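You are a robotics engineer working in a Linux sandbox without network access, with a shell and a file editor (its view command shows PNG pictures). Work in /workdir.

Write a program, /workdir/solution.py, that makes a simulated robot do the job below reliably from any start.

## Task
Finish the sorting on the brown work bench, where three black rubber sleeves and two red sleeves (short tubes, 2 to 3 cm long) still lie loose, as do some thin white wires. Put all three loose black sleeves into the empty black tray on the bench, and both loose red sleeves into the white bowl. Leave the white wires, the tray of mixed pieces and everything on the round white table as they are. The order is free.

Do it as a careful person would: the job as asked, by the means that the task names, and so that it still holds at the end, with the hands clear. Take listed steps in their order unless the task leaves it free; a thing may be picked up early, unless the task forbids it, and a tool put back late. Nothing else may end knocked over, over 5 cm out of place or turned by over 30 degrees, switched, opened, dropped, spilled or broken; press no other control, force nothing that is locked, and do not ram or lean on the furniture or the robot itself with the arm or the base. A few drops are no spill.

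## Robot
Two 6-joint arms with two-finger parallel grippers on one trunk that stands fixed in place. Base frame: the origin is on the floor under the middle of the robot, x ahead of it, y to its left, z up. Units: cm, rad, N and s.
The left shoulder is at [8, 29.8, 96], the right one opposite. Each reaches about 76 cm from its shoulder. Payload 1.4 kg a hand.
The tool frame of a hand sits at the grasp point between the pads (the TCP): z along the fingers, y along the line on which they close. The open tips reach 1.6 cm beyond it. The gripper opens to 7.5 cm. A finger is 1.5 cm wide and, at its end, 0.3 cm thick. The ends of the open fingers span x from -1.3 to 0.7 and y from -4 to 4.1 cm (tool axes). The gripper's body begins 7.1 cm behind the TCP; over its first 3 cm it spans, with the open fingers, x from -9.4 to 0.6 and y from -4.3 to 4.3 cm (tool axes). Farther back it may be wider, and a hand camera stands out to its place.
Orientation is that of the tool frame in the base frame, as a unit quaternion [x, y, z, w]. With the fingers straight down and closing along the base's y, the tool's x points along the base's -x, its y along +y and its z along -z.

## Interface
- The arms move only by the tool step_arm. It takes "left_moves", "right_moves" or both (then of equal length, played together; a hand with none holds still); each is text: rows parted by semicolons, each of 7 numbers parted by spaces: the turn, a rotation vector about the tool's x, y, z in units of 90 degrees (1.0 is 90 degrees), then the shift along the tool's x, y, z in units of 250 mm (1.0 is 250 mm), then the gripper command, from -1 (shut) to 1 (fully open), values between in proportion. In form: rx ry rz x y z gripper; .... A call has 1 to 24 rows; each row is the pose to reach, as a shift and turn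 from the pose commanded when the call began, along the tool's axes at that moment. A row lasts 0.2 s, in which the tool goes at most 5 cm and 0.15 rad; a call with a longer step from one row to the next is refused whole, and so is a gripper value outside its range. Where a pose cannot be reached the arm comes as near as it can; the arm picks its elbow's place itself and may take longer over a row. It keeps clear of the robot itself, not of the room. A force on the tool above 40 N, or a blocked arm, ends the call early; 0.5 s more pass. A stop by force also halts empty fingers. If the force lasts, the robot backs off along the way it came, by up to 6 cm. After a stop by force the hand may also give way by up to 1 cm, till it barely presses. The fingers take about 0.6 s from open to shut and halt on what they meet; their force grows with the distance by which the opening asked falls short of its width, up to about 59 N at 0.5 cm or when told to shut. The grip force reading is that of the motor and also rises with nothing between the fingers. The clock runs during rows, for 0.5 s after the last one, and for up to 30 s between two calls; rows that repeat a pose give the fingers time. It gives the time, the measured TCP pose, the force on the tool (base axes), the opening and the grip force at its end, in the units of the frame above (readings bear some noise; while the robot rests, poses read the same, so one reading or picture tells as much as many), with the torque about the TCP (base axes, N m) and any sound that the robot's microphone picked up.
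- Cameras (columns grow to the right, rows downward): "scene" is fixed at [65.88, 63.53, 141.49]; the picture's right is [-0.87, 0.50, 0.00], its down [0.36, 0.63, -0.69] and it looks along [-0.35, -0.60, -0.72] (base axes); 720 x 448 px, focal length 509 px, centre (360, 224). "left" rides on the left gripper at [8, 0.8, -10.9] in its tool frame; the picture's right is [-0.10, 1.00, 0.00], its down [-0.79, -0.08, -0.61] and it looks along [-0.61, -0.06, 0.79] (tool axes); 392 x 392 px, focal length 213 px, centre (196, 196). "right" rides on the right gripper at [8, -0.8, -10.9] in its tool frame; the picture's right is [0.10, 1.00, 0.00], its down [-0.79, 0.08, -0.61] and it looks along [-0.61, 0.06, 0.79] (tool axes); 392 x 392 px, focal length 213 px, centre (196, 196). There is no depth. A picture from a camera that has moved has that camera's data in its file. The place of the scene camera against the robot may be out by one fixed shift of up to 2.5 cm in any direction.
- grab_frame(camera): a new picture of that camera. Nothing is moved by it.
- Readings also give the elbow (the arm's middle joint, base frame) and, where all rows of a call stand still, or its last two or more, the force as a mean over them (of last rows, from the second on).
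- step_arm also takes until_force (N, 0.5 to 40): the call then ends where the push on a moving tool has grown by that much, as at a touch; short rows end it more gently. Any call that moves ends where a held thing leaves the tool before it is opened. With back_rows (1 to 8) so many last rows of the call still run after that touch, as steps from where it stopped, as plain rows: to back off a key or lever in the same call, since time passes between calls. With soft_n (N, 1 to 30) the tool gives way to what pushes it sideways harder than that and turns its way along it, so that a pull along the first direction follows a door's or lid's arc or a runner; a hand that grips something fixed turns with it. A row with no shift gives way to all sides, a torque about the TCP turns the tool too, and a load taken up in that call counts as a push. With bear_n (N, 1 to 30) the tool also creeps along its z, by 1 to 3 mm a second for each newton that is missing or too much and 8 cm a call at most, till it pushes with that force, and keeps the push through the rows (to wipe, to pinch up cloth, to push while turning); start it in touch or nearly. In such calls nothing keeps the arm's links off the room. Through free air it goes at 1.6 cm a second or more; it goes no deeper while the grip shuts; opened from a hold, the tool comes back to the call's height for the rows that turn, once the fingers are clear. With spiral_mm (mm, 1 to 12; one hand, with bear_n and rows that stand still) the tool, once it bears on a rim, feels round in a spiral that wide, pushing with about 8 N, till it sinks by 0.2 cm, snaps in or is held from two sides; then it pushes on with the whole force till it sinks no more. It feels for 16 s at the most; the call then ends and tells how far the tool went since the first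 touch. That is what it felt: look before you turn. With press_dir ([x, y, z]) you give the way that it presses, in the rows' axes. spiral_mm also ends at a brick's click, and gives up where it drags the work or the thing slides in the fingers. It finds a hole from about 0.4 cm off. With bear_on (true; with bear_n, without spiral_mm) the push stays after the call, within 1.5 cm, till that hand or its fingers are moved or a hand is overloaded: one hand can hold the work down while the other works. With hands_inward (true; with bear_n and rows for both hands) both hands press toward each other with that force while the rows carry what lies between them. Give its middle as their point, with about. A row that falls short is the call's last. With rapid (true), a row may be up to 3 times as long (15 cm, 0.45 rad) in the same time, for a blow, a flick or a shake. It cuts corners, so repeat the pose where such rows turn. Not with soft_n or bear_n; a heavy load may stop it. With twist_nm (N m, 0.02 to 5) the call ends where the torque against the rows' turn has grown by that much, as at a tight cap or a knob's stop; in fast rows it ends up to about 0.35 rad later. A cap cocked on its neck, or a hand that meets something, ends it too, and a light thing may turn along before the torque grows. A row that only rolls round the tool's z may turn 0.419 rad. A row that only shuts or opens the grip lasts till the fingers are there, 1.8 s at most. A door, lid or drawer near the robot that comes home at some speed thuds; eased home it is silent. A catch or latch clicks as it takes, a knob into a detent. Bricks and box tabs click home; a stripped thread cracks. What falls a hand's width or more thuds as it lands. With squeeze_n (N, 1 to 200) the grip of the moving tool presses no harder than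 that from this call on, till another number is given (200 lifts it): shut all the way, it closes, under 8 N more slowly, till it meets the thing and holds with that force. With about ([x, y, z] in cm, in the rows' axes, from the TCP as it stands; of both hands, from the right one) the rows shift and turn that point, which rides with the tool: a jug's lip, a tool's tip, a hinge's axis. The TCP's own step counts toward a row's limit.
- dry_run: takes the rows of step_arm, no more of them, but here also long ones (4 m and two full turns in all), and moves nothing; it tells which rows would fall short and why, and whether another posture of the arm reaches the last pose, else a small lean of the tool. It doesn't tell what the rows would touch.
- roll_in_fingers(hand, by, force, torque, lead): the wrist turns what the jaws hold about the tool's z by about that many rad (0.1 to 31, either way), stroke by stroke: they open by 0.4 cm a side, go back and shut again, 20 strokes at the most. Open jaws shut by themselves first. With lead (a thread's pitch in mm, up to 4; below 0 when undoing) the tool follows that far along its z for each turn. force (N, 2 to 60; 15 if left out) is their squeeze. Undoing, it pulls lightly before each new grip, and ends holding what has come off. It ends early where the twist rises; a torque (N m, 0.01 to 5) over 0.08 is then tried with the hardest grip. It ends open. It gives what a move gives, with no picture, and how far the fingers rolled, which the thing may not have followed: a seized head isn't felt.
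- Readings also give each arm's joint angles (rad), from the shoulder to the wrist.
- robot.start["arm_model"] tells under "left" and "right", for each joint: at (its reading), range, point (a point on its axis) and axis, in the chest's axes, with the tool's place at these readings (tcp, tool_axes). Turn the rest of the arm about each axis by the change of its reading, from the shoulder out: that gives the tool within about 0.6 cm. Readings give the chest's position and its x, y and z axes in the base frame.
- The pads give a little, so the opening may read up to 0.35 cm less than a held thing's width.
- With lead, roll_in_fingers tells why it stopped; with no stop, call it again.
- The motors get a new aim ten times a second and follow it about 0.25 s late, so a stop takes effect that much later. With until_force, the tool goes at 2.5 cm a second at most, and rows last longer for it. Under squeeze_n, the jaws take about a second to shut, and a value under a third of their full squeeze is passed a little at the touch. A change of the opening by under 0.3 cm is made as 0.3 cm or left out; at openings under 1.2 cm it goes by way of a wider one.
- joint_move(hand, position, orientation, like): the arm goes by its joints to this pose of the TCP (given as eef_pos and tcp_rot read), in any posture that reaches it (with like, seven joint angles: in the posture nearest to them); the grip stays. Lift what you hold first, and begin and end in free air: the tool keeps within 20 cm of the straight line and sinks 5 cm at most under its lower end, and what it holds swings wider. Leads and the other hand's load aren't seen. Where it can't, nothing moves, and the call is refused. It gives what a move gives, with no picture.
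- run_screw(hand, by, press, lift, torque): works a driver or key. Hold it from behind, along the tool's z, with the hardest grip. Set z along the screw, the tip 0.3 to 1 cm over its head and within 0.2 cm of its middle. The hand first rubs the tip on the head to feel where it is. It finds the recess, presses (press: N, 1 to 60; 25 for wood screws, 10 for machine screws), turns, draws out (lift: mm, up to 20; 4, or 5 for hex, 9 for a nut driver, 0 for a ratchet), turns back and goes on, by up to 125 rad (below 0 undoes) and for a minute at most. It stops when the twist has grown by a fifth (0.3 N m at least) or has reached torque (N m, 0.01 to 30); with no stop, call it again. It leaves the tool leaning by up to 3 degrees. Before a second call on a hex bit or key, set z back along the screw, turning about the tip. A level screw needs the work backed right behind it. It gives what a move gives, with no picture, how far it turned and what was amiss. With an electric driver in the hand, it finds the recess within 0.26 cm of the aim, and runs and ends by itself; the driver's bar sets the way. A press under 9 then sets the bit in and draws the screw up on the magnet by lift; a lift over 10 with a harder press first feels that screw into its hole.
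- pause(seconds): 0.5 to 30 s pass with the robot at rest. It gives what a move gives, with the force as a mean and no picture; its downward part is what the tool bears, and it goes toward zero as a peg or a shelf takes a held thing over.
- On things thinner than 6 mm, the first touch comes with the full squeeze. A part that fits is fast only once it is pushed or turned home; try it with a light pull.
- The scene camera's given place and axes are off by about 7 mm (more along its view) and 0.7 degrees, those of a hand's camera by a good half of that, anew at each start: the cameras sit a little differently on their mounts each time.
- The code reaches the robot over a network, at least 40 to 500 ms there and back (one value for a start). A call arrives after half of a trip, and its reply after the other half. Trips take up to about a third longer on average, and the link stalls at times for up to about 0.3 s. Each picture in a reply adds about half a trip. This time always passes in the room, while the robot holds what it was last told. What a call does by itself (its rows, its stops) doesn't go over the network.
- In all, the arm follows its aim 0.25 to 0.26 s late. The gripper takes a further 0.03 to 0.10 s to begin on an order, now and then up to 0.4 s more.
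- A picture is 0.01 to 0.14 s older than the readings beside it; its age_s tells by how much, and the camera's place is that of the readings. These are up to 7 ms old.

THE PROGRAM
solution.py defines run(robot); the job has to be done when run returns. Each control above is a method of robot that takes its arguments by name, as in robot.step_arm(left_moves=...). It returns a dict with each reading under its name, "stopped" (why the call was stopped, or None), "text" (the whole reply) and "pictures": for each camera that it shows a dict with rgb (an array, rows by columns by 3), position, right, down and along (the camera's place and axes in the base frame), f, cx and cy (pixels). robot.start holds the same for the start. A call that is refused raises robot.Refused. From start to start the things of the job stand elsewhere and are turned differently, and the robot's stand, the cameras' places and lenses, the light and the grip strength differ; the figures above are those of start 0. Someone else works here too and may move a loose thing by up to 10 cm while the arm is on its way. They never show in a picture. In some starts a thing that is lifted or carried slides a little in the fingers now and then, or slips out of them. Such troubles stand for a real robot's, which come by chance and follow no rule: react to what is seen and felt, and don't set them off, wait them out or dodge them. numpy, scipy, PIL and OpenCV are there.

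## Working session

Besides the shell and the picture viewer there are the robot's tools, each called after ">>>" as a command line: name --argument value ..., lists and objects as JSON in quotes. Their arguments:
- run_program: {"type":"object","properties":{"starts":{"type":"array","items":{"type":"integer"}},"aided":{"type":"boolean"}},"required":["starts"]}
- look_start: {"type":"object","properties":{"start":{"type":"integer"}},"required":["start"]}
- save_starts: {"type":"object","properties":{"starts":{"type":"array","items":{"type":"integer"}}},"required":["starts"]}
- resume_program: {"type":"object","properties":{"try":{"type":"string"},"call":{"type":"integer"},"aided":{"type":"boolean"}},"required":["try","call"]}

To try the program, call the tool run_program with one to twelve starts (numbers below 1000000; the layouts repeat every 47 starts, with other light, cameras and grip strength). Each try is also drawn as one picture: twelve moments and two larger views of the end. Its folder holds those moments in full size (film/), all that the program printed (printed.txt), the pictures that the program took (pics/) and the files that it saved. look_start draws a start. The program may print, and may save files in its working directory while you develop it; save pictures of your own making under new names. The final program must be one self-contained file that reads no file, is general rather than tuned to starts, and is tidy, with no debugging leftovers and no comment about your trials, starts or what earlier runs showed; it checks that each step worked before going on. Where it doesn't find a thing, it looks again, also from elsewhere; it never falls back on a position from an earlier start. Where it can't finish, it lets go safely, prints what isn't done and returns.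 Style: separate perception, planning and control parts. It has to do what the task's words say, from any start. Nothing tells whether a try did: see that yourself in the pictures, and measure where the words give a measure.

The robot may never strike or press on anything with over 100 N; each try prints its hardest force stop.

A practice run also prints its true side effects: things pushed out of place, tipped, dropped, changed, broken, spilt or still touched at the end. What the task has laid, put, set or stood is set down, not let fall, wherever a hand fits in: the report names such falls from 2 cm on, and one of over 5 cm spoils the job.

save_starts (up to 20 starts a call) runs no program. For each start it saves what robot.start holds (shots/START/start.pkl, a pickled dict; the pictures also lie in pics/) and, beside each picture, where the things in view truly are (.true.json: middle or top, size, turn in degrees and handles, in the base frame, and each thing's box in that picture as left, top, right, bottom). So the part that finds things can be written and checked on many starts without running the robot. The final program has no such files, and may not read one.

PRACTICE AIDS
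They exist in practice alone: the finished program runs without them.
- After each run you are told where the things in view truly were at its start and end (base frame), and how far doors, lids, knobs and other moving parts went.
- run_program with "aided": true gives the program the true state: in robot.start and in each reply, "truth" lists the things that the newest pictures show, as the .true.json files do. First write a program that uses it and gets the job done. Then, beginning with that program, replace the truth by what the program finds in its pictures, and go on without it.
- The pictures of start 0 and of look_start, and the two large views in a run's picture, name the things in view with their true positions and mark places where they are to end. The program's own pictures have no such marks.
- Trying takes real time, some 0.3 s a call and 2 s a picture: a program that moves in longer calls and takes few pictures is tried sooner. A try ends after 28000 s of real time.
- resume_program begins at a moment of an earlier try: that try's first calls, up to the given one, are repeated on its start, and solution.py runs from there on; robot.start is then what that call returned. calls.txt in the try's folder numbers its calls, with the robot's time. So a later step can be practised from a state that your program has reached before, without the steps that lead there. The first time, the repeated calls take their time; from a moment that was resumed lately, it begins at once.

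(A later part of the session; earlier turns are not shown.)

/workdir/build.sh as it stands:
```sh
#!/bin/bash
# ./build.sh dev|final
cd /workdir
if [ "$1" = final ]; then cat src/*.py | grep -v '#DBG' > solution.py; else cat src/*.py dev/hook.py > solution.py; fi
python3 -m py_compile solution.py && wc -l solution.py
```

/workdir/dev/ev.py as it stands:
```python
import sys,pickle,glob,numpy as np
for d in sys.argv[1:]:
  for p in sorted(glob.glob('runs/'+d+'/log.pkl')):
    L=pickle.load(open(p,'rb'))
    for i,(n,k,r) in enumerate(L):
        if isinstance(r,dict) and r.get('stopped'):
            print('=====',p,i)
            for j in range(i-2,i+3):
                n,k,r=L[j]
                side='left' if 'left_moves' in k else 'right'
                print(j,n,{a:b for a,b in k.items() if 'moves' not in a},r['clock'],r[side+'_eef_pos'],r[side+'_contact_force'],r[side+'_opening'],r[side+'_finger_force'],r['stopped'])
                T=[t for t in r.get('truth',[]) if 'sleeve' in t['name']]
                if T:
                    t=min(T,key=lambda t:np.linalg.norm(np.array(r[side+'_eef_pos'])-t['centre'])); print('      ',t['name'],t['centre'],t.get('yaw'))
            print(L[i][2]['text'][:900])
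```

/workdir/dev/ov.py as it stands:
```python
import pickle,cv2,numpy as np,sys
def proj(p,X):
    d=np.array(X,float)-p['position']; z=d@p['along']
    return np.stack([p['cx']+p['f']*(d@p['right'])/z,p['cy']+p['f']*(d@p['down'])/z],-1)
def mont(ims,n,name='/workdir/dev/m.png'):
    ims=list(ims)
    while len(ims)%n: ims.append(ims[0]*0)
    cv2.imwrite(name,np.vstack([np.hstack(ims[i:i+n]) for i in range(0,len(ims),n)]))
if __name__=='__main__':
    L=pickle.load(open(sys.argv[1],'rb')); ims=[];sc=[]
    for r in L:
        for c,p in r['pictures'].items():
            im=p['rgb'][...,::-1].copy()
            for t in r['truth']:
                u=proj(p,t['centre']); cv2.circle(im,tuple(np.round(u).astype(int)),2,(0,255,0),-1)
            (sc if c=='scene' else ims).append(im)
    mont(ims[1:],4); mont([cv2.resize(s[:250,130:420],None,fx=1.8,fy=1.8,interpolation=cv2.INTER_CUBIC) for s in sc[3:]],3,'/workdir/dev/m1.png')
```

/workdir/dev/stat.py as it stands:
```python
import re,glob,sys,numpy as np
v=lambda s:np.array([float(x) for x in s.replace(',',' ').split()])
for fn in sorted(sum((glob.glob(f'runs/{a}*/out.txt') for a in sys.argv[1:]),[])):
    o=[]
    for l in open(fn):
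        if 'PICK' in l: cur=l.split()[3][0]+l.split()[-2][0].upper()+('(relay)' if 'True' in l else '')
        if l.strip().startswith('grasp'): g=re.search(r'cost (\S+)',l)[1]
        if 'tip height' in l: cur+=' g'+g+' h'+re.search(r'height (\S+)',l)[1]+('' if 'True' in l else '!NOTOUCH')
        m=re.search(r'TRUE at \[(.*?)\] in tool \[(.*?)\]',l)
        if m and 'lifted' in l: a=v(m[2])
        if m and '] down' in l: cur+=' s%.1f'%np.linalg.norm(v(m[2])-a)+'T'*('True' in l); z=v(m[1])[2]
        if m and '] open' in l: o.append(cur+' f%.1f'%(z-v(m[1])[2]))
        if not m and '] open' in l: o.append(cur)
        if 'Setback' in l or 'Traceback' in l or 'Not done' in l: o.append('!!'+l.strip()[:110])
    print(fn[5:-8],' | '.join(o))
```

```bash
cd /workdir; for s in 20 24 27 21; do echo $s; ls runs/017_start$s/pics | grep png | tr '\n' ' '; echo; done; cat dev/show.py
```

```text
20
000_left.png 000_right.png 000_scene.png 006_scene.png 010_left.png 014_left.png 018_left.png 022_left.png 030_right.png 035_right.png 040_right.png 045_right.png 051_scene.png 053_left.png 057_left.png 076_left.png 089_left.png 093_scene.png 095_left.png 099_left.png 119_left.png 133_left.png 139_scene.png 141_right.png 144_right.png 163_right.png 165_scene.png 179_right.png 183_scene.png 185_right.png 188_right.png 207_right.png 209_scene.png 213_right.png 225_right.png 232_scene.png 234_left.png 237_left.png 255_left.png 257_scene.png 260_left.png 264_left.png 266_scene.png 269_left.png 284_left.png 287_left.png 290_left.png 295_right.png 301_right.png 303_scene.png 
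24
000_left.png 000_right.png 000_scene.png 006_scene.png 010_left.png 014_left.png 018_left.png 022_left.png 029_right.png 033_right.png 037_right.png 041_right.png 045_scene.png 047_right.png 051_right.png 071_right.png 073_scene.png 086_right.png 090_scene.png 092_right.png 095_right.png 114_right.png 116_scene.png 128_right.png 133_scene.png 135_right.png 138_right.png 156_right.png 158_scene.png 171_right.png 178_scene.png 180_left.png 183_left.png 200_left.png 212_left.png 215_scene.png 217_left.png 220_left.png 236_left.png 248_left.png 251_left.png 255_left.png 260_right.png 264_right.png 266_scene.png 
27
000_left.png 000_right.png 000_scene.png 006_scene.png 010_left.png 015_left.png 020_left.png 024_left.png 030_right.png 035_right.png 039_right.png 043_right.png 047_scene.png 049_right.png 053_right.png 075_right.png 087_right.png 091_scene.png 093_right.png 096_right.png 121_right.png 123_scene.png 134_right.png 138_scene.png 140_right.png 143_right.png 162_right.png 165_scene.png 169_right.png 180_right.png 184_scene.png 186_right.png 189_right.png 208_right.png 221_right.png 224_scene.png 226_right.png 229_right.png 246_right.png 259_right.png 262_right.png 266_right.png 271_left.png 274_left.png 277_scene.png 
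21
000_left.png 000_right.png 000_scene.png 006_scene.png 010_left.png 014_left.png 018_left.png 023_left.png 031_right.png 036_right.png 040_right.png 044_right.png 048_scene.png 050_right.png 054_right.png 074_right.png 076_scene.png 087_right.png 091_scene.png 093_right.png 096_right.png 120_right.png 123_scene.png 137_right.png 144_scene.png 146_left.png 151_left.png 153_scene.png 156_scene.png 158_left.png 161_left.png 179_left.png 191_left.png 195_scene.png 197_left.png 202_left.png 204_scene.png 208_scene.png 210_left.png 215_left.png 217_scene.png 221_left.png 225_left.png 230_right.png 233_right.png 236_scene.png 239_scene.png 241_right.png 244_right.png 261_right.png 263_scene.png 274_right.png 280_scene.png 282_left.png 285_left.png 302_left.png 313_left.png 317_left.png 320_left.png 325_right.png 328_right.png 330_scene.png 
import sys; sys.path.insert(0,'dev')
from ov import *
L=pickle.load(open(f'runs/{sys.argv[1]}/log.pkl','rb')); ims=[]
sel=[int(a) for a in sys.argv[3:]]
for i,(n,k,r) in enumerate(L):
    if n=='grab_frame' and (i in sel or not sel and k['camera']!='scene'):
        im=cv2.resize(r['pictures'][k['camera']]['rgb'][...,::-1],(392,392)); cv2.putText(im,str(i),(5,385),0,.7,(0,255,255),2); ims.append(im)
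mont(ims,int(sys.argv[2]))
```

View /workdir/runs/017_start24/film.png

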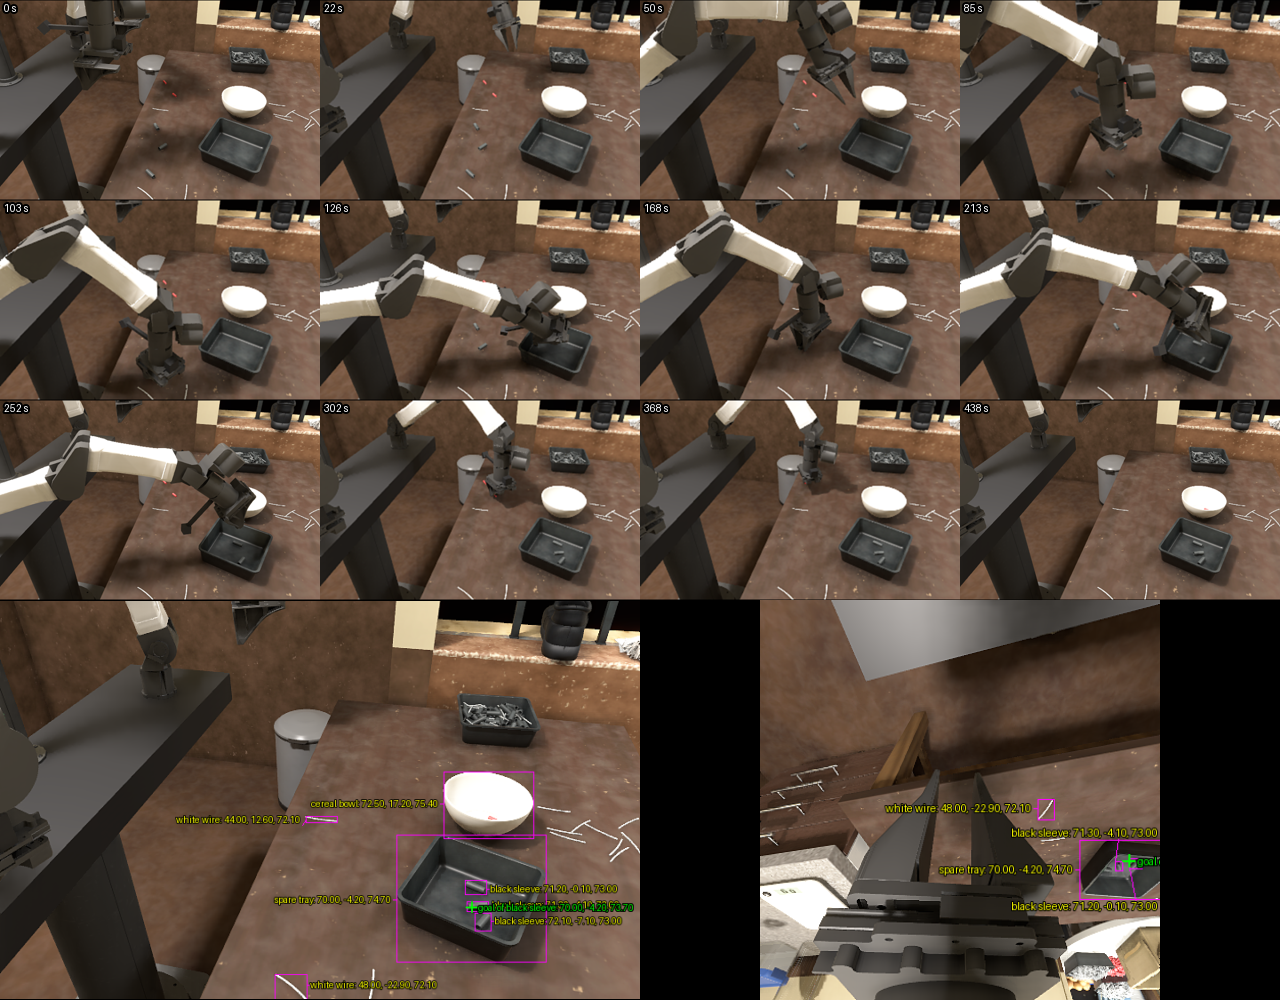

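```bash
cd /workdir; cat > dev/pics.py <<'EOF'
import sys,cv2,glob,numpy as np
# pics.py ncols run:idx,idx ...
n=int(sys.argv[1]); ims=[]
for a in sys.argv[2:]:
    r,ix=a.split(':')
    for i in ix.split(','):
        f=glob.glob(f'runs/{r}/pics/{int(i):03d}_*.png')[0]
        im=cv2.resize(cv2.imread(f),(392,392)); cv2.putText(im,r[4:]+' '+i,(5,385),0,.7,(0,255,255),2); ims.append(im)
while len(ims)%n: ims.append(0*ims[0])
cv2.imwrite('dev/m.png',np.vstack([np.hstack(ims[i:i+n]) for i in range(0,len(ims),n)]))
EOF
python3 dev/pics.py 4 017_start24:248,251 017_start20:284,287 017_start21:146,151,202,215 017_start27:6,47,91,138
```

```text
(no output)
```

View /workdir/dev/m.png

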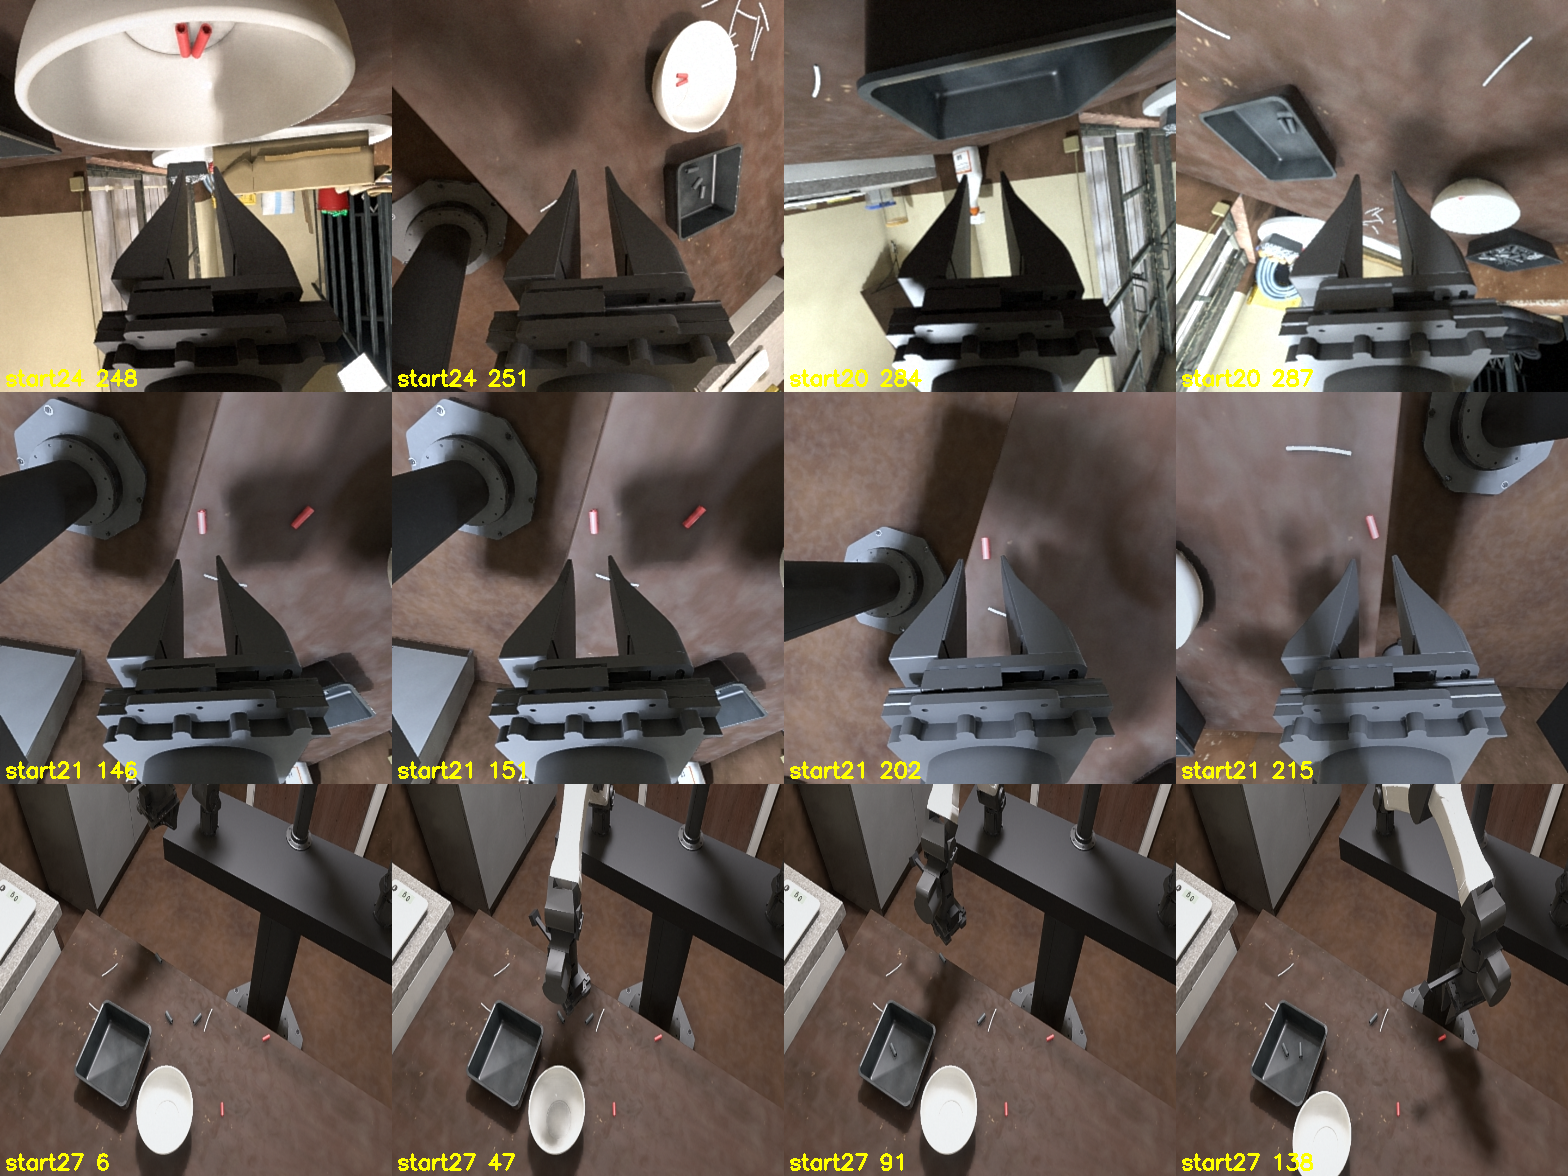

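```bash
cd /workdir; python3 dev/pics.py 4 017_start20:89,133,290,303; cat dev/bench.py; python3 - <<'EOF'
import cv2,numpy as np
np.set_printoptions(precision=2,suppress=True,linewidth=220)
for f,(x,y) in (('146_left',(202,130)),('202_left',(202,157)),('215_left',(196,135)),('146_left',(302,126))):
    im=cv2.imread(f'runs/017_start21/pics/{f}.png')[...,::-1]
    c=cv2.GaussianBlur(im.astype(np.float32),(0,0),0.8)+6
    r,g,b=c[y,x-8:x+9].T
    print(f); print(r.round()); print(g.round()); print(b.round()); print((r-1.8*g+0.8*b)/b[0])
EOF
```

```text
import sys,pickle,time,glob,os; os.environ['OMP_NUM_THREADS']='1'; sys.path.insert(0,'dev')
from ov import mont
from multiprocessing import Pool
exec(''.join(open(f).read() for f in ('src/a_geometry.py','src/b1_detect.py')))
cv2.setNumThreads(1)
def crop(f,px,txt):
    im=cv2.getRectSubPix(np.ascontiguousarray(f['rgb'][...,::-1]),(64,64),tuple(map(float,px))); im=cv2.resize(im,(128,128),interpolation=cv2.INTER_CUBIC)
    cv2.putText(im,txt,(1,10),0,.36,(0,255,255),1); return im
def one(fn):
    hits=[];miss=[];false=[];nm=fn.split('/')[-1][1:-4].replace('_start',':')
    for f in pickle.load(open(fn,'rb')):
        P=Picture(f['rgb'],Camera(*f['cam'])); P.clear,P.free=f['free']
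        S=[s for s in P.find_small_things()[0] if s.kind in JOB]; used=set()
        for t in f['truth']:
            k=t['name'].split()[0]
            if 'sleeve' not in t['name']: continue
            p=np.array(t['centre']); loose=abs(p[2]-sighted_height(k))<0.12
            c=[(norm(P.camera.on_plane(s.pixel,p[2])-p),j) for j,s in enumerate(S) if s.kind==k]
            d,j=min(c,default=(9,0))
            shows=P.shows(p[None])[0]
            if d<2.5:
                used.add(j)
                if loose: hits.append((d,abs((np.degrees(S[j].yaw)-t['yaw']+90)%180-90),S[j].score,shows,k=='black',crop(f,S[j].pixel,f"{nm} {f['i']} {d:.1f} {S[j].score:.2f}")))
            elif loose and shows: miss.append(crop(f,P.camera.project(p[None])[0],f"{nm} {f['i']}"))
        for j,s in enumerate(S):
            if j not in used:
                p=P.camera.on_plane(s.pixel,72.5); false.append((s.score,p[:2],crop(f,s.pixel,f"{nm} {f['i']} {s.score:.2f} {p[0]:.0f},{p[1]:.0f}")))
    return hits,miss,false
if __name__=='__main__':
    with Pool(2) as p: R=p.map(one,sorted(glob.glob('dev/bench/*.pkl')))
    H,M,F=[sum((r[i] for r in R),[]) for i in range(3)]
    h=np.array([x[:5] for x in H])
    print('hits',len(H),'shown',h[:,3].sum(),'miss',len(M),'false',len(F),'err pct',np.percentile(h[:,0],[50,90,99]).round(2),'>0.7:',(h[:,0]>.7).sum(),'yaw',np.percentile(h[:,1],[50,90,99]).round(1),'score',np.percentile(h[:,2],[1,10,50]).round(2))
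    fs=np.array([x[0] for x in F]); fx=np.array([x[1][0] for x in F]); b=h[(h[:,4]>0)&(h[:,3]>0),2]; r=h[(h[:,4]==0)&(h[:,3]>0),2]; print('   thr: black lost, red lost, false front, false on bench',[(t,int((b<t).sum()),int((r<t).sum()),int(((fs>t)&(fx<40)).sum()),int(((fs>t)&(fx>40)).sum())) for t in (.55,.6,.65,.7)])
    blank=np.zeros((128,128,3),np.uint8); pad=lambda l,n:(l+[blank]*n)[:n]
    mont(pad(M,36)+pad([x[2] for x in sorted(F,key=lambda x:-x[0])],36)+pad([x[5] for x in sorted(H,key=lambda x:-x[0])],24),12)
146_left
[136. 137. 141. 155. 184. 212. 226. 230. 227. 221. 200. 163. 133. 121. 119. 120. 121.]
[120. 117. 114. 117. 141. 175. 202. 212. 201. 178. 142. 105.  89.  93. 100. 105. 106.]
[122. 120. 118. 124. 150. 187. 216. 226. 216. 192. 154. 113.  94.  96. 102. 105. 107.]
[0.15 0.18 0.25 0.35 0.42 0.38 0.28 0.24 0.3  0.44 0.55 0.53 0.4  0.25 0.16 0.12 0.12]
202_left
[146. 147. 150. 167. 200. 231. 246. 249. 242. 229. 198. 157. 130. 123. 126. 127. 127.]
[128. 126. 123. 130. 159. 196. 223. 227. 207. 176. 136. 104.  94. 100. 108. 111. 112.]
[130. 128. 126. 136. 169. 210. 237. 241. 221. 188. 146. 111.  98. 102. 109. 111. 112.]
[0.14 0.17 0.23 0.32 0.39 0.36 0.27 0.25 0.36 0.49 0.54 0.45 0.3  0.19 0.14 0.12 0.11]
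215_left
[116. 115. 117. 124. 147. 184. 211. 220. 224. 226. 221. 204. 170. 139. 127. 124. 124.]
[ 99.  97.  93.  88.  96. 127. 161. 185. 202. 206. 194. 168. 129. 103.  99. 102. 105.]
[ 99.  96.  93.  90. 102. 136. 173. 199. 216. 221. 208. 179. 137. 107. 100. 102. 104.]
[0.16 0.18 0.25 0.39 0.56 0.65 0.6  0.46 0.34 0.32 0.38 0.46 0.47 0.4  0.29 0.21 0.18]
146_left
[ 54.  67.  87. 109. 125. 139. 153. 164. 170. 171. 166. 152. 127.  97.  75.  64.  61.]
[33. 34. 40. 46. 52. 59. 68. 76. 81. 84. 85. 83. 74. 61. 52. 51. 52.]
[31. 32. 38. 45. 52. 59. 69. 80. 86. 88. 89. 86. 75. 61. 51. 49. 51.]
[0.62 1.01 1.49 1.98 2.37 2.64 2.82 2.94 2.99 2.93 2.71 2.3  1.76 1.19 0.72 0.4  0.26]
```

View /workdir/dev/m.png

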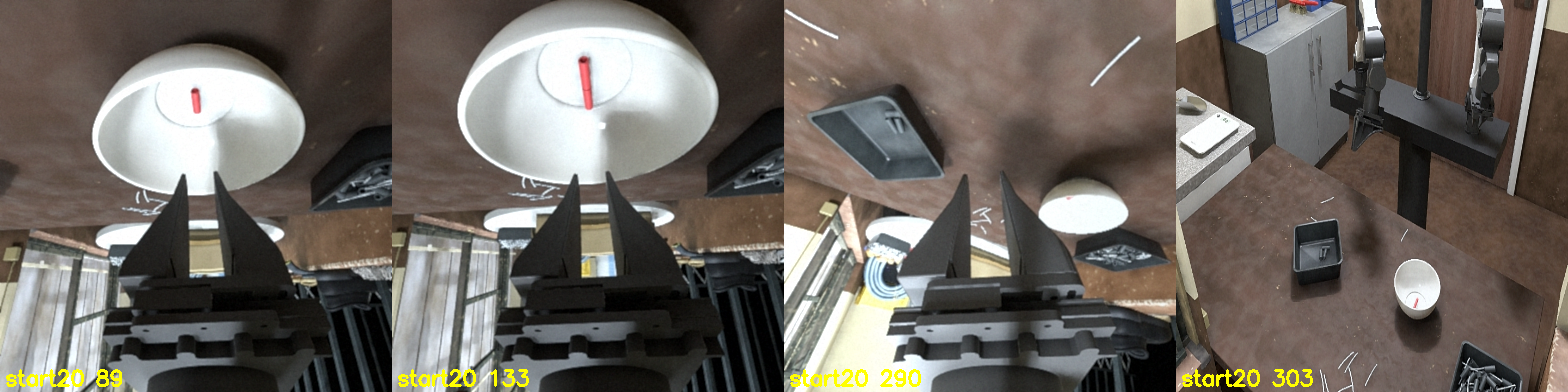

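```bash
cd /workdir; cp solution.py dev/solution_017.py; ls dev dev/bench; grep -l "dev/bench/" dev/*.py; cat dev/mkbench.py 2>/dev/null; nproc; df -h . | tail -1; ./build.sh dev
```

```text
dev:
b1_v1.py
base.py
bench
bench.py
bench_make.py
c1.py
cal0.pkl
cal1.pkl
cal10.pkl
cal11.pkl
cal12.pkl
cal13.pkl
cal16.pkl
cal17.pkl
cal18.pkl
cal19.pkl
cal2.pkl
cal3.pkl
cal4.pkl
cal5.pkl
cal6.pkl
cal7.pkl
cal8.pkl
cal9.pkl
camerr.py
collect.py
e1.pkl
e1.py
e2.py
e3.py
e4.py
ed.py
ev.py
f1.py
fm.py
g1.py
g2.py
hook.py
hook_slip.py
kin.py
m.png
m1.png
m2.png
mont.py
mount.pkl
moves.py
ortho.py
ov.py
p1.py
p2.py
p3.py
p4.py
p5.pkl
p5.py
p6.py
pics.py
pl.py
show.py
solution_017.py
stat.py
t1.py
t2.py
tru.py
v1.py
v2.py

dev/bench:
009_start0.pkl
009_start1.pkl
009_start2.pkl
009_start3.pkl
009_start4.pkl
009_start5.pkl
009_start6.pkl
009_start7.pkl
009_start8.pkl
009_start9.pkl
010_start10.pkl
010_start11.pkl
010_start12.pkl
010_start13.pkl
010_start16.pkl
010_start17.pkl
010_start18.pkl
010_start19.pkl
011_start0.pkl
011_start13.pkl
012_start1.pkl
012_start2.pkl
012_start3.pkl
012_start4.pkl
012_start5.pkl
012_start6.pkl
dev/bench.py
dev/bench_make.py
dev/fm.py
dev/ortho.py
2
/dev/vda        252G  4.5G   77G   6% /
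1508 solution.py
```

>>> run_program --starts '[21,22,26]' --aided true

```text
start 21: the program ran to its end; ended at 750 s after 417 calls; force stops 0; side effects: none; picture: runs/018_start21/film.png
truly, at the start (base frame, cm): black sleeve middle [51.5, 3.9, 72.6], turned -121.0 degrees; spare tray middle [69.9, -5.1, 74.7], turned 58.0 degrees; black sleeve middle [48.4, -14.4, 72.6], turned -73.0 degrees; black sleeve middle [38.1, -13.9, 72.6], turned 171.0 degrees; red sleeve middle [38.7, 21.9, 72.4], turned -69.0 degrees; cereal bowl middle [63.0, 28.5, 75.4], turned 33.0 degrees; red sleeve middle [48.5, 25.4, 72.4], turned -106.0 degrees; white wire middle [44.0, 15.4, 72.1], turned 0.0 degrees; white wire middle [48.0, -20.1, 72.1], turned -30.0 degrees; white wire middle [58.0, -18.1, 72.1], turned -90.0 degrees
truly, at the end (base frame, cm): black sleeve middle [69.5, -0.7, 73.0], turned 166.0 degrees; spare tray middle [69.9, -5.1, 74.7], turned 58.0 degrees; black sleeve middle [71.8, -7.3, 73.0], turned -110.0 degrees; black sleeve middle [68.6, -5.9, 73.0], turned -136.0 degrees; red sleeve middle [57.1, 28.3, 73.2], turned -141.0 degrees; cereal bowl middle [57.0, 28.3, 75.4], turned 32.0 degrees; white wire middle [44.0, 15.4, 72.1], turned 0.0 degrees; white wire middle [48.0, -20.1, 72.1], turned -30.0 degrees

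start 22: the program ran to its end; ended at 413 s after 247 calls; force stops 1, the hardest at 40 N; side effects: none; picture: runs/018_start22/film.png
truly, at the start (base frame, cm): black sleeve middle [45.9, 1.1, 72.6], turned 90.0 degrees; spare tray middle [66.3, -3.2, 74.7], turned -107.0 degrees; black sleeve middle [38.5, 4.4, 72.6], turned 27.0 degrees; black sleeve middle [44.9, -12.2, 72.6], turned -126.0 degrees; red sleeve middle [41.6, 36.2, 72.4], turned -25.0 degrees; cereal bowl middle [67.7, 20.4, 75.4], turned 92.0 degrees; red sleeve middle [42.9, 26.0, 72.4], turned -134.0 degrees; white wire middle [44.0, 16.6, 72.1], turned 0.0 degrees; white wire middle [48.0, -18.9, 72.1], turned -30.0 degrees
truly, at the end (base frame, cm): black sleeve middle [67.7, -6.1, 73.0], turned 66.0 degrees; spare tray middle [66.3, -3.2, 74.7], turned -107.0 degrees; black sleeve middle [68.6, -1.0, 73.0], turned -23.0 degrees; black sleeve middle [64.9, -0.9, 73.0], turned 159.0 degrees; red sleeve middle [68.6, 20.4, 73.2], turned -7.0 degrees; cereal bowl middle [67.7, 20.4, 75.4], turned 92.0 degrees; red sleeve middle [66.8, 19.9, 73.2], turned 163.0 degrees; white wire middle [44.0, 16.6, 72.1], turned 0.0 degrees; white wire middle [48.0, -18.9, 72.1], turned -30.0 degrees

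start 26: the program ran to its end; ended at 563 s after 298 calls; force stops 0; side effects: none; picture: runs/018_start26/film.png
truly, at the start (base frame, cm): black sleeve middle [38.4, 4.9, 72.6], turned 60.0 degrees; spare tray middle [64.1, -23.6, 74.7], turned 95.0 degrees; black sleeve middle [46.8, -27.4, 72.6], turned -44.0 degrees; black sleeve middle [50.6, -15.3, 72.6], turned -2.0 degrees; red sleeve middle [33.7, 8.2, 72.4], turned 1.0 degrees; cereal bowl middle [57.2, 11.8, 75.4], turned -118.0 degrees; red sleeve middle [43.3, 13.6, 72.4], turned -97.0 degrees; white wire middle [43.0, -33.6, 72.1], turned -30.0 degrees; white wire middle [39.0, 1.9, 72.1], turned 0.0 degrees
truly, at the end (base frame, cm): black sleeve middle [61.8, -23.5, 73.0], turned 22.0 degrees; spare tray middle [63.9, -23.7, 74.7], turned 95.0 degrees; black sleeve middle [62.6, -20.3, 73.0], turned -60.0 degrees; black sleeve middle [61.5, -27.3, 73.0], turned 2.0 degrees; red sleeve middle [66.5, 13.5, 73.2], turned 35.0 degrees; cereal bowl middle [66.6, 13.6, 75.4], turned -119.0 degrees; red sleeve middle [68.2, 13.2, 73.2], turned -93.0 degrees; white wire middle [43.0, -33.6, 72.1], turned -30.0 degrees
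```

```bash
cd /workdir; python3 dev/stat.py 018; cat dev/bench_make.py; python3 dev/ev.py '018_*' | grep -v "^left\|^right\|^chest\|^clock"; grep -v "feel\|ease" runs/018_start21/out.txt | cut -c1-180 | awk '/PICK red/{f=1} f' | head -120
```

```text
018_start21 bR g0.1 h0.26 s0.9 f0.8 | bR g0.1 h0.08 s1.0 f1.3 | bR g0.3 h-0.08 s0.9 f0.8 | !!Setback: the sleeve is not where it was | !!Setback: the hand did not line up with the sleeve | !!Setback: the sleeve is not where it was | !!Setback: the sleeve is not where it was | rL g4.2 h0.42 s0.4 f0.3 | !!Setback: the fingers shut on nothing | !!Not done: 1 red sleeve(s) not set down in the bowl, 1 of them seen loose on the bench.
018_start22 bR g0.1 h0.16 s0.6 f0.5 | bR g0.0 h-0.04 s0.6 f1.0 | bR g0.1 h0.16 s0.5 f1.2 | rL g0.1 h0.19 s0.6 f0.9 | rL g0.1 h0.06 s0.4 f0.6
018_start26 bR g0.1 h0.19 s0.4 f0.3 | bR g0.1 h0.23 s0.6 f0.4 | bR g0.4 h0.05 s0.3 f0.1 | rR g0.1 h0.24 s1.0 f4.1 | !!Setback: the sleeve is not where it was | !!Setback: the sleeve is not where it was | rL g6.0 h0.36 s0.7 f0.4
# cache (rgb, camera, free mask, true sleeves) for every logged frame
import sys,pickle,time,glob,os; os.environ['OMP_NUM_THREADS']='1'; sys.path.insert(0,'dev')
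exec(''.join(open(f).read() for f in ('src/a_geometry.py','src/b1_detect.py','src/b2_world.py','src/d_control.py')))
os.makedirs('dev/bench',exist_ok=True)
for run in sys.argv[1:]:
    L=pickle.load(open(f'{run}/log.pkl','rb'))
    class R: start=L[0][2]
    arms={s:Arm(R,s) for s in SIDES}; W=WorldModel(R.start,arms); F=[]
    for i,(n,k,r) in enumerate(L):
        if not isinstance(r,dict): continue
        if n in('step_arm','joint_move'):
            for a in arms.values(): a.reading=r
        if n=='grab_frame' and len(F)<45:
            c=k['camera']; hands={s:(a.posture,a.opening) for s,a in arms.items()}; rgb=r['pictures'][c]['rgb']
            P,th=W.observe(c,rgb,hands)
            F.append((i,c,rgb,W.views[-1],(P.clear,P.free),r.get('truth',[]),hands))
    out=[]
    for i,c,rgb,v,free,T,hands in F:
        cam=W.camera(c,v.posture); out.append(dict(i=i,src=c,rgb=rgb,cam=(cam.position,cam.axes,cam.focal,cam.centre),free=free,truth=T,opening=hands[c][1] if c in hands else None))
    pickle.dump(out,open('dev/bench/'+os.path.basename(run)+'.pkl','wb')); print(run,len(out),flush=True)
===== runs/018_start22/log.pkl 137
135 step_arm {} 222.8 [38.64, 4.31, 73.99] [0.9, 0.0, 0.6] 2.96 0.0 None
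       black sleeve [38.5, 4.4, 72.6] 27.0
136 step_arm {} 224.0 [38.5, 4.17, 74.02] [-2.8, -3.4, 0.5] 2.96 0.1 None
       black sleeve [38.5, 4.4, 72.6] 27.0
137 step_arm {'squeeze_n': 6} 226.8 [38.48, 4.06, 74.23] [2.4, 2.3, 1.0] 0.68 30.2 stopped in row 4 (right hand): the force on the tool passed its limit at 40 N (the readings are from after the stop); the commanded pose is now the measured one
       black sleeve [38.3, 4.1, 72.8] 26.0
138 step_arm {'squeeze_n': 16} 228.6 [38.5, 4.05, 74.22] [1.3, 0.0, 0.2] 0.68 29.8 None
       black sleeve [38.3, 4.1, 72.8] 26.0
139 step_arm {} 231.0 [38.38, 3.83, 82.72] [7.6, 7.6, -1.6] 0.68 29.9 None
       black sleeve [38.1, 4.0, 81.2] 26.0
stops so far: 1, the hardest at 40 N
stopped in 
[147 t266] PICK red [38.57 22.05] left False
   grasp left [38.57 22.05] cost 0.5 z [ 0.  0. -1.] y [0.94 0.34 0.  ] 2.5 ERR [-0.13  0.15] yaw -1
  [153 t280] look scene tr[69.8 -5.2] re[38.6 22.1] re[48.3 25.5] wi[43.8 15.5] bo[62.8 28.7]
  [155 t282] look left re[48.4 25.4]
Setback: the sleeve is not where it was
  [160 t289] look left re[48.5 25.4]
  [162 t292] look scene re[48.3 25.5] wi[ 47.9 -20.2] wi[43.8 15.5] tr[69.8 -5.2] bo[62.8 28.6] re[38.6 22. ]*
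    option red [48.37 25.48] left 0.3 0.5
    option red [48.37 25.48] right 6.8 19.5
[162 t292] PICK red [48.37 25.48] left False
   grasp left [48.37 25.48] cost 0.3 z [ 0.  0. -1.] y [ 0.98 -0.18  0.  ] 2.5 ERR [-0.13  0.08] yaw 5
  [165 t298] look scene wi[ 47.9 -20.2] re[48.4 25.5] wi[43.8 15.5] tr[69.9 -5.2] bo[62.8 28.5]
  [167 t301] look left re[48.5 25.7] re[38.6 22.2] bl[32.7 26.4]*
   grasp left [48.49 25.7 ] cost 0.1 z [ 0.  0. -1.] y [ 0.97 -0.25  0.  ] 2.5 ERR [-0.01  0.3 ] yaw 1
  [170 t306] look left re[48.3 25.6] re[38.7 22.1] bl[36.7 28.1]*
   grasp left [48.31 25.63] cost 0.1 z [ 0.  0. -1.] y [ 0.99 -0.17  0.  ] 2.5 ERR [-0.19  0.23] yaw 6
  [173 t311] look left re[48.3 25.6] re[38.6 22.1] bl[35.1 27.4]*
   grasp left [48.34 25.62] cost 0.1 z [ 0.  0. -1.] y [ 0.99 -0.16  0.  ] 2.5 ERR [-0.16  0.22] yaw 7
  [176 t315] look left re[48.4 25.6] re[38.6 22. ] bl[35.  27.5]*
   grasp left [48.35 25.57] cost 0.1 z [ 0.  0. -1.] y [ 0.99 -0.17  0.  ] 2.5 ERR [-0.15  0.17] yaw 6
  [179 t320] look left re[48.3 25.6] re[38.7 22.1] bl[35.1 27.4]*
   grasp left [48.31 25.59] cost 0.1 z [ 0.  0. -1.] y [ 1.   -0.09  0.  ] 2.5 ERR [-0.19  0.19] yaw 11
  [182 t326] look left bl[34.7 27.4]* re[38.6 22. ] re[48.5 25.7]
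   grasp left [48.47 25.66] cost 0.1 z [ 0.  0. -1.] y [ 0.99 -0.16  0.  ] 2.5 ERR [-0.03  0.26] yaw 7
  [185 t331] look left re[38.7 22. ] re[48.4 25.6] bl[35.  27.5]*
Setback: the hand did not line up with the sleeve
  [191 t339] look left re[48.4 25.5] re[38.5 21.9] bo[57.  28.4]* bl[33.3 26.7]*
  [193 t341] look scene wi[ 47.9 -20.2] wi[43.8 15.5] tr[70.  -5.1] bo[56.8 28.4]
    option red [48.39 25.56] left 9.7 0.4
    option red [38.63 22.06] left 2.4 0.4
    option red [38.63 22.06] right 2.8 13.7
[193 t341] PICK red [38.63 22.06] left False
   grasp left [38.63 22.06] cost 2.4 z [-0.16  0.37 -0.91] y [0.92 0.4  0.  ] 2.5 ERR [-0.07  0.16] yaw 2
  [196 t348] look scene wi[ 47.9 -20.1] re[38.6 22.1] tr[70.  -5.1] bo[56.8 28.4]
  [198 t352] look left re[48.5 25.3]
Setback: the sleeve is not where it was
  [203 t358] look left re[48.4 25.4] re[38.7 22. ]*
  [205 t360] look scene re[38.6 22. ] wi[ 47.9 -20.2] tr[70.  -5.2] bo[56.9 28.4]
    option red [48.39 25.52] left 14.1 0.3
    option red [38.65 22.05] left 3.3 0.3
    option red [38.65 22.05] right 3.8 13.9
[205 t360] PICK red [38.65 22.05] left False
   grasp left [38.65 22.05] cost 3.3 z [ 0.14 -0.38 -0.91] y [-0.94 -0.34  0.  ] 2.5 ERR [-0.05  0.15] yaw -1
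  [209 t372] look scene bo[56.9 28.4] re[38.6 22.1] wi[ 47.9 -20.2] tr[70.  -5.2] wi[43.8 15.5]*
  [211 t374] look left re[48.4 25.7] re[38.7 22.2] wi[43.9 15.6]
   grasp left [38.68 22.21] cost 2.5 z [ 0.14 -0.38 -0.91] y [-0.94 -0.34  0.  ] 2.5 ERR [-0.02  0.31] yaw -1
  [214 t379] look left re[48.4 25.6] wi[43.9 15.5]
Setback: the sleeve is not where it was
  [220 t387] look left re[48.4 25.6] wi[43.9 15.5] re[38.7 22.1]*
  [222 t390] look scene bo[56.9 28.5] re[38.7 22.2] wi[ 47.9 -20.2] wi[43.8 15.5] tr[70.  -5.1]
    option red [48.43 25.58] left 9.5 0.6
    option red [38.68 22.13] left 4.4 0.6
    option red [38.68 22.13] right 4.9 13.7
[222 t390] PICK red [38.68 22.13] left False
   grasp left [38.68 22.13] cost 4.4 z [ 0.  0. -1.] y [-0.99 -0.17  0.  ] 2.5 ERR [-0.02  0.23] yaw 1
  [226 t397] look scene wi[43.9 15.5] re[38.7 22.1] wi[ 47.9 -20.2] tr[70.  -5.1] bo[56.9 28.5]
  [228 t400] look left re[48.4 25.4] re[38.6 22. ] wi[43.8 15.4]
   grasp left [38.58 22.02] cost 4.4 z [ 0.  0. -1.] y [-0.99 -0.17  0.  ] 2.5 ERR [-0.12  0.12] yaw 1
  [231 t404] look left re[38.6 22.1] re[48.4 25.5] wi[43.9 15.5]
   grasp left [38.59 22.05] cost 4.2 z [ 0.  0. -1.] y [-0.99 -0.11  0.  ] 2.5 ERR [-0.11  0.15] yaw -3
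   touch left True tip height 0.42 off [ 0.04 -0.05] r 34
   pinch 0.67 27.9
   [241 t420] grip 0.67 28.1 TRUE at [38.4, 21.9, 72.4] in tool [-0.05 -0.1   1.52]
   [242 t422] lifted 0.67 TRUE at [37.9, 21.9, 81.1] in tool [-0.    0.04  1.55] [-0.15  0.    1.23]
  [245 t426] look left bo[56.8 28.5] wi[85.9 17.2]* wi[84.8 25.2]*
   [252 t437] down [ 0.06 -0.02 -0.12] TRUE at [57.0, 28.3, 73.5] in tool [-0.08 -0.13  1.2 ]
   [253 t439] open TRUE at [57.1, 28.3, 73.2] in tool [-0.    0.22  1.51]
  [256 t442] look left bo[57.  28.5] wi[85.1 25.2]* wi[86.2 17.1]*
    option red [48.41 25.56] left 9.4 2.1
[256 t442] PICK red [48.41 25.56] left False
   grasp left [48.41 25.56] cost 9.4 z [ 0.63  0.11 -0.77] y [-0.17  0.99  0.  ] 4.1 ERR [-0.09  0.16] yaw 2
  [259 t452] look scene wi[ 47.9 -20.2] wi[43.8 15.5] tr[70.  -5.1] bo[56.8 28.5]
  [261 t454] look left bo[56.9 28.5] re[48.4 25.5]
   grasp left [48.42 25.48] cost 9.1 z [ 0.64  0.09 -0.77] y [-0.14  0.99  0.  ] 4.1 ERR [-0.08  0.08] yaw 0
  [264 t460] look left re[48.5 25.6]
   grasp left [48.51 25.56] cost 14.0 z [ 0.64  0.07 -0.77] y [-0.11  0.99  0.  ] 4.1 ERR [0.01 0.16] yaw -2
   touch left True tip height 0.17 off [-0.07  0.05] r 42
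   pinch 0.0 44.5
   [275 t478] grip 0.0 44.8 TRUE at [53.2, 25.5, 72.4] in tool [-3.11 -0.53  4.4 ]
Setback: the fingers shut on nothing
  [281 t486] look left bo[56.9 28.3] re[52.8 25.1]*
  [283 t488] look scene wi[ 47.9 -20.1] wi[43.8 15.5] tr[70.  -5.1] bo[56.9 28.4]
  [286 t494] look left tr[69.4 -4.9] bo[56.7 28.2] wi[43.9 15.6] mi[75.2 53.7]*
  [289 t500] look left tr[69.2 -4.4] bo[56.8 28.4] wi[ 57.9 -17.8]*
  [294 t510] look right tr[69.3 -4.8] bo[56.7 28.4]
  [297 t515] look right wi[44.1 15.4] tr[69.6 -5.3]
  [299 t517] look scene tr[69.8 -5.1] wi[ 47.8 -20.1] wi[43.8 15.5] bo[56.9 28.4]
  [302 t521] look right tr[69.3 -5.1] wi[43.8 15.6]
  [305 t528] look right wi[44.  15.4] wi[85.2 24.7] wi[86.5 16.5] bo[56.9 28. ]
  [310 t539] look left bo[56.8 28.2] tr[68.8 -4.5] mi[75.5 54.6]
  [313 t543] look left tr[69.4 -4.8] bo[56.8 28.1]
  [315 t545] look scene bo[56.8 28.4] wi[ 47.9 -20.1] wi[43.9 15.5] tr[70.  -5.1]
  [318 t549] look left tr[69.  -4.2] bo[56.9 28.5]
  [321 t553] look left tr[69.5 -4.9] bo[56.8 28.1]
  [326 t564] look right tr[69.3 -4.9] re[52.8 25.1] wi[43.8 15.5]
  [329 t570] look right tr[70.  -5.3] wi[85.7 24.9] bl[36.5 -3.4]*
  [331 t572] look scene tr[69.9 -5.1] wi[ 47.9 -20.1] wi[43.9 15.5] bo[56.9 28.4]
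  [334 t582] look right tr[69.9 -5. ] wi[ 48.  -19.9] wi[ 58.  -17.8]*
  [337 t587] look right mi[75.4 55. ]
  [343 t601] look left mi[75.3 54.8] bo[56.5 28.4]
  [346 t608] look left mi[75.2 54.3] bo[56.9 28.4] tr[69.2 -4.8]
  [348 t610] look scene wi[ 47.9 -20.1] wi[43.9 15.5] bo[56.9 28.4] tr[70.  -5.1]
  [351 t618] look left mi[75.1 54.8] bo[56.9 28.5]
  [354 t623] look left mi[75.3 54.4] bo[56.9 28.3] tr[69.3 -5.1]
  [360 t634] look right wi[ 57.8 -18.1]* tr[69.3 -5.3]
  [363 t637] look right wi[ 57.8 -18.1]* tr[69.4 -5.4]
  [365 t639] look scene tr[69.9 -5.1] wi[ 47.8 -20.1] wi[43.9 15.5] bo[56.9 28.4]
  [368 t648] look right wi[ 58.  -18.2]* wi[ 48.  -20.3] tr[69.5 -5.5]
  [371 t652] look right wi[ 58.  -18.2]* wi[ 47.9 -20.3] tr[69.5 -5.6]
  [376 t661] look left bo[56.9 28.1] mi[75.6 54.5]
  [379 t665] look left tr[69.4 -5.2] bo[56.9 28.4] mi[75.4 54.4]
  [381 t667] look scene tr[69.8 -5.2] wi[ 47.9 -20.1] wi[43.9 15.5] bo[56.9 28.4]
  [384 t679] look left mi[75.8 55.1] bo[57.1 28.5]
  [388 t690] look left wi[43.9 15.5] wi[ 57.7 -18.2] bo[56.9 28.3] tr[69.3 -4.9]
  [393 t703] look right tr[69.6 -5.2] wi[ 57.9 -18. ] wi[ 48.  -20.1]
  [396 t706] look right wi[ 57.9 -18. ] wi[ 47.9 -20.1] tr[69.6 -5.3]
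  [398 t708] look scene bo[56.9 28.4] wi[43.9 15.5] tr[69.9 -5.2]
  [401 t719] look right tr[69.3 -4.9] bo[56.8 28.5]
  [404 t725] look right tr[70.  -5.3] wi[86.  24.7] wi[ 58.1 -18.3] bl[36.4 -3.4]* wi[87.2 16.4]*
  [410 t738] look left mi[75.6 54.6] bo[56.9 28.2]
```

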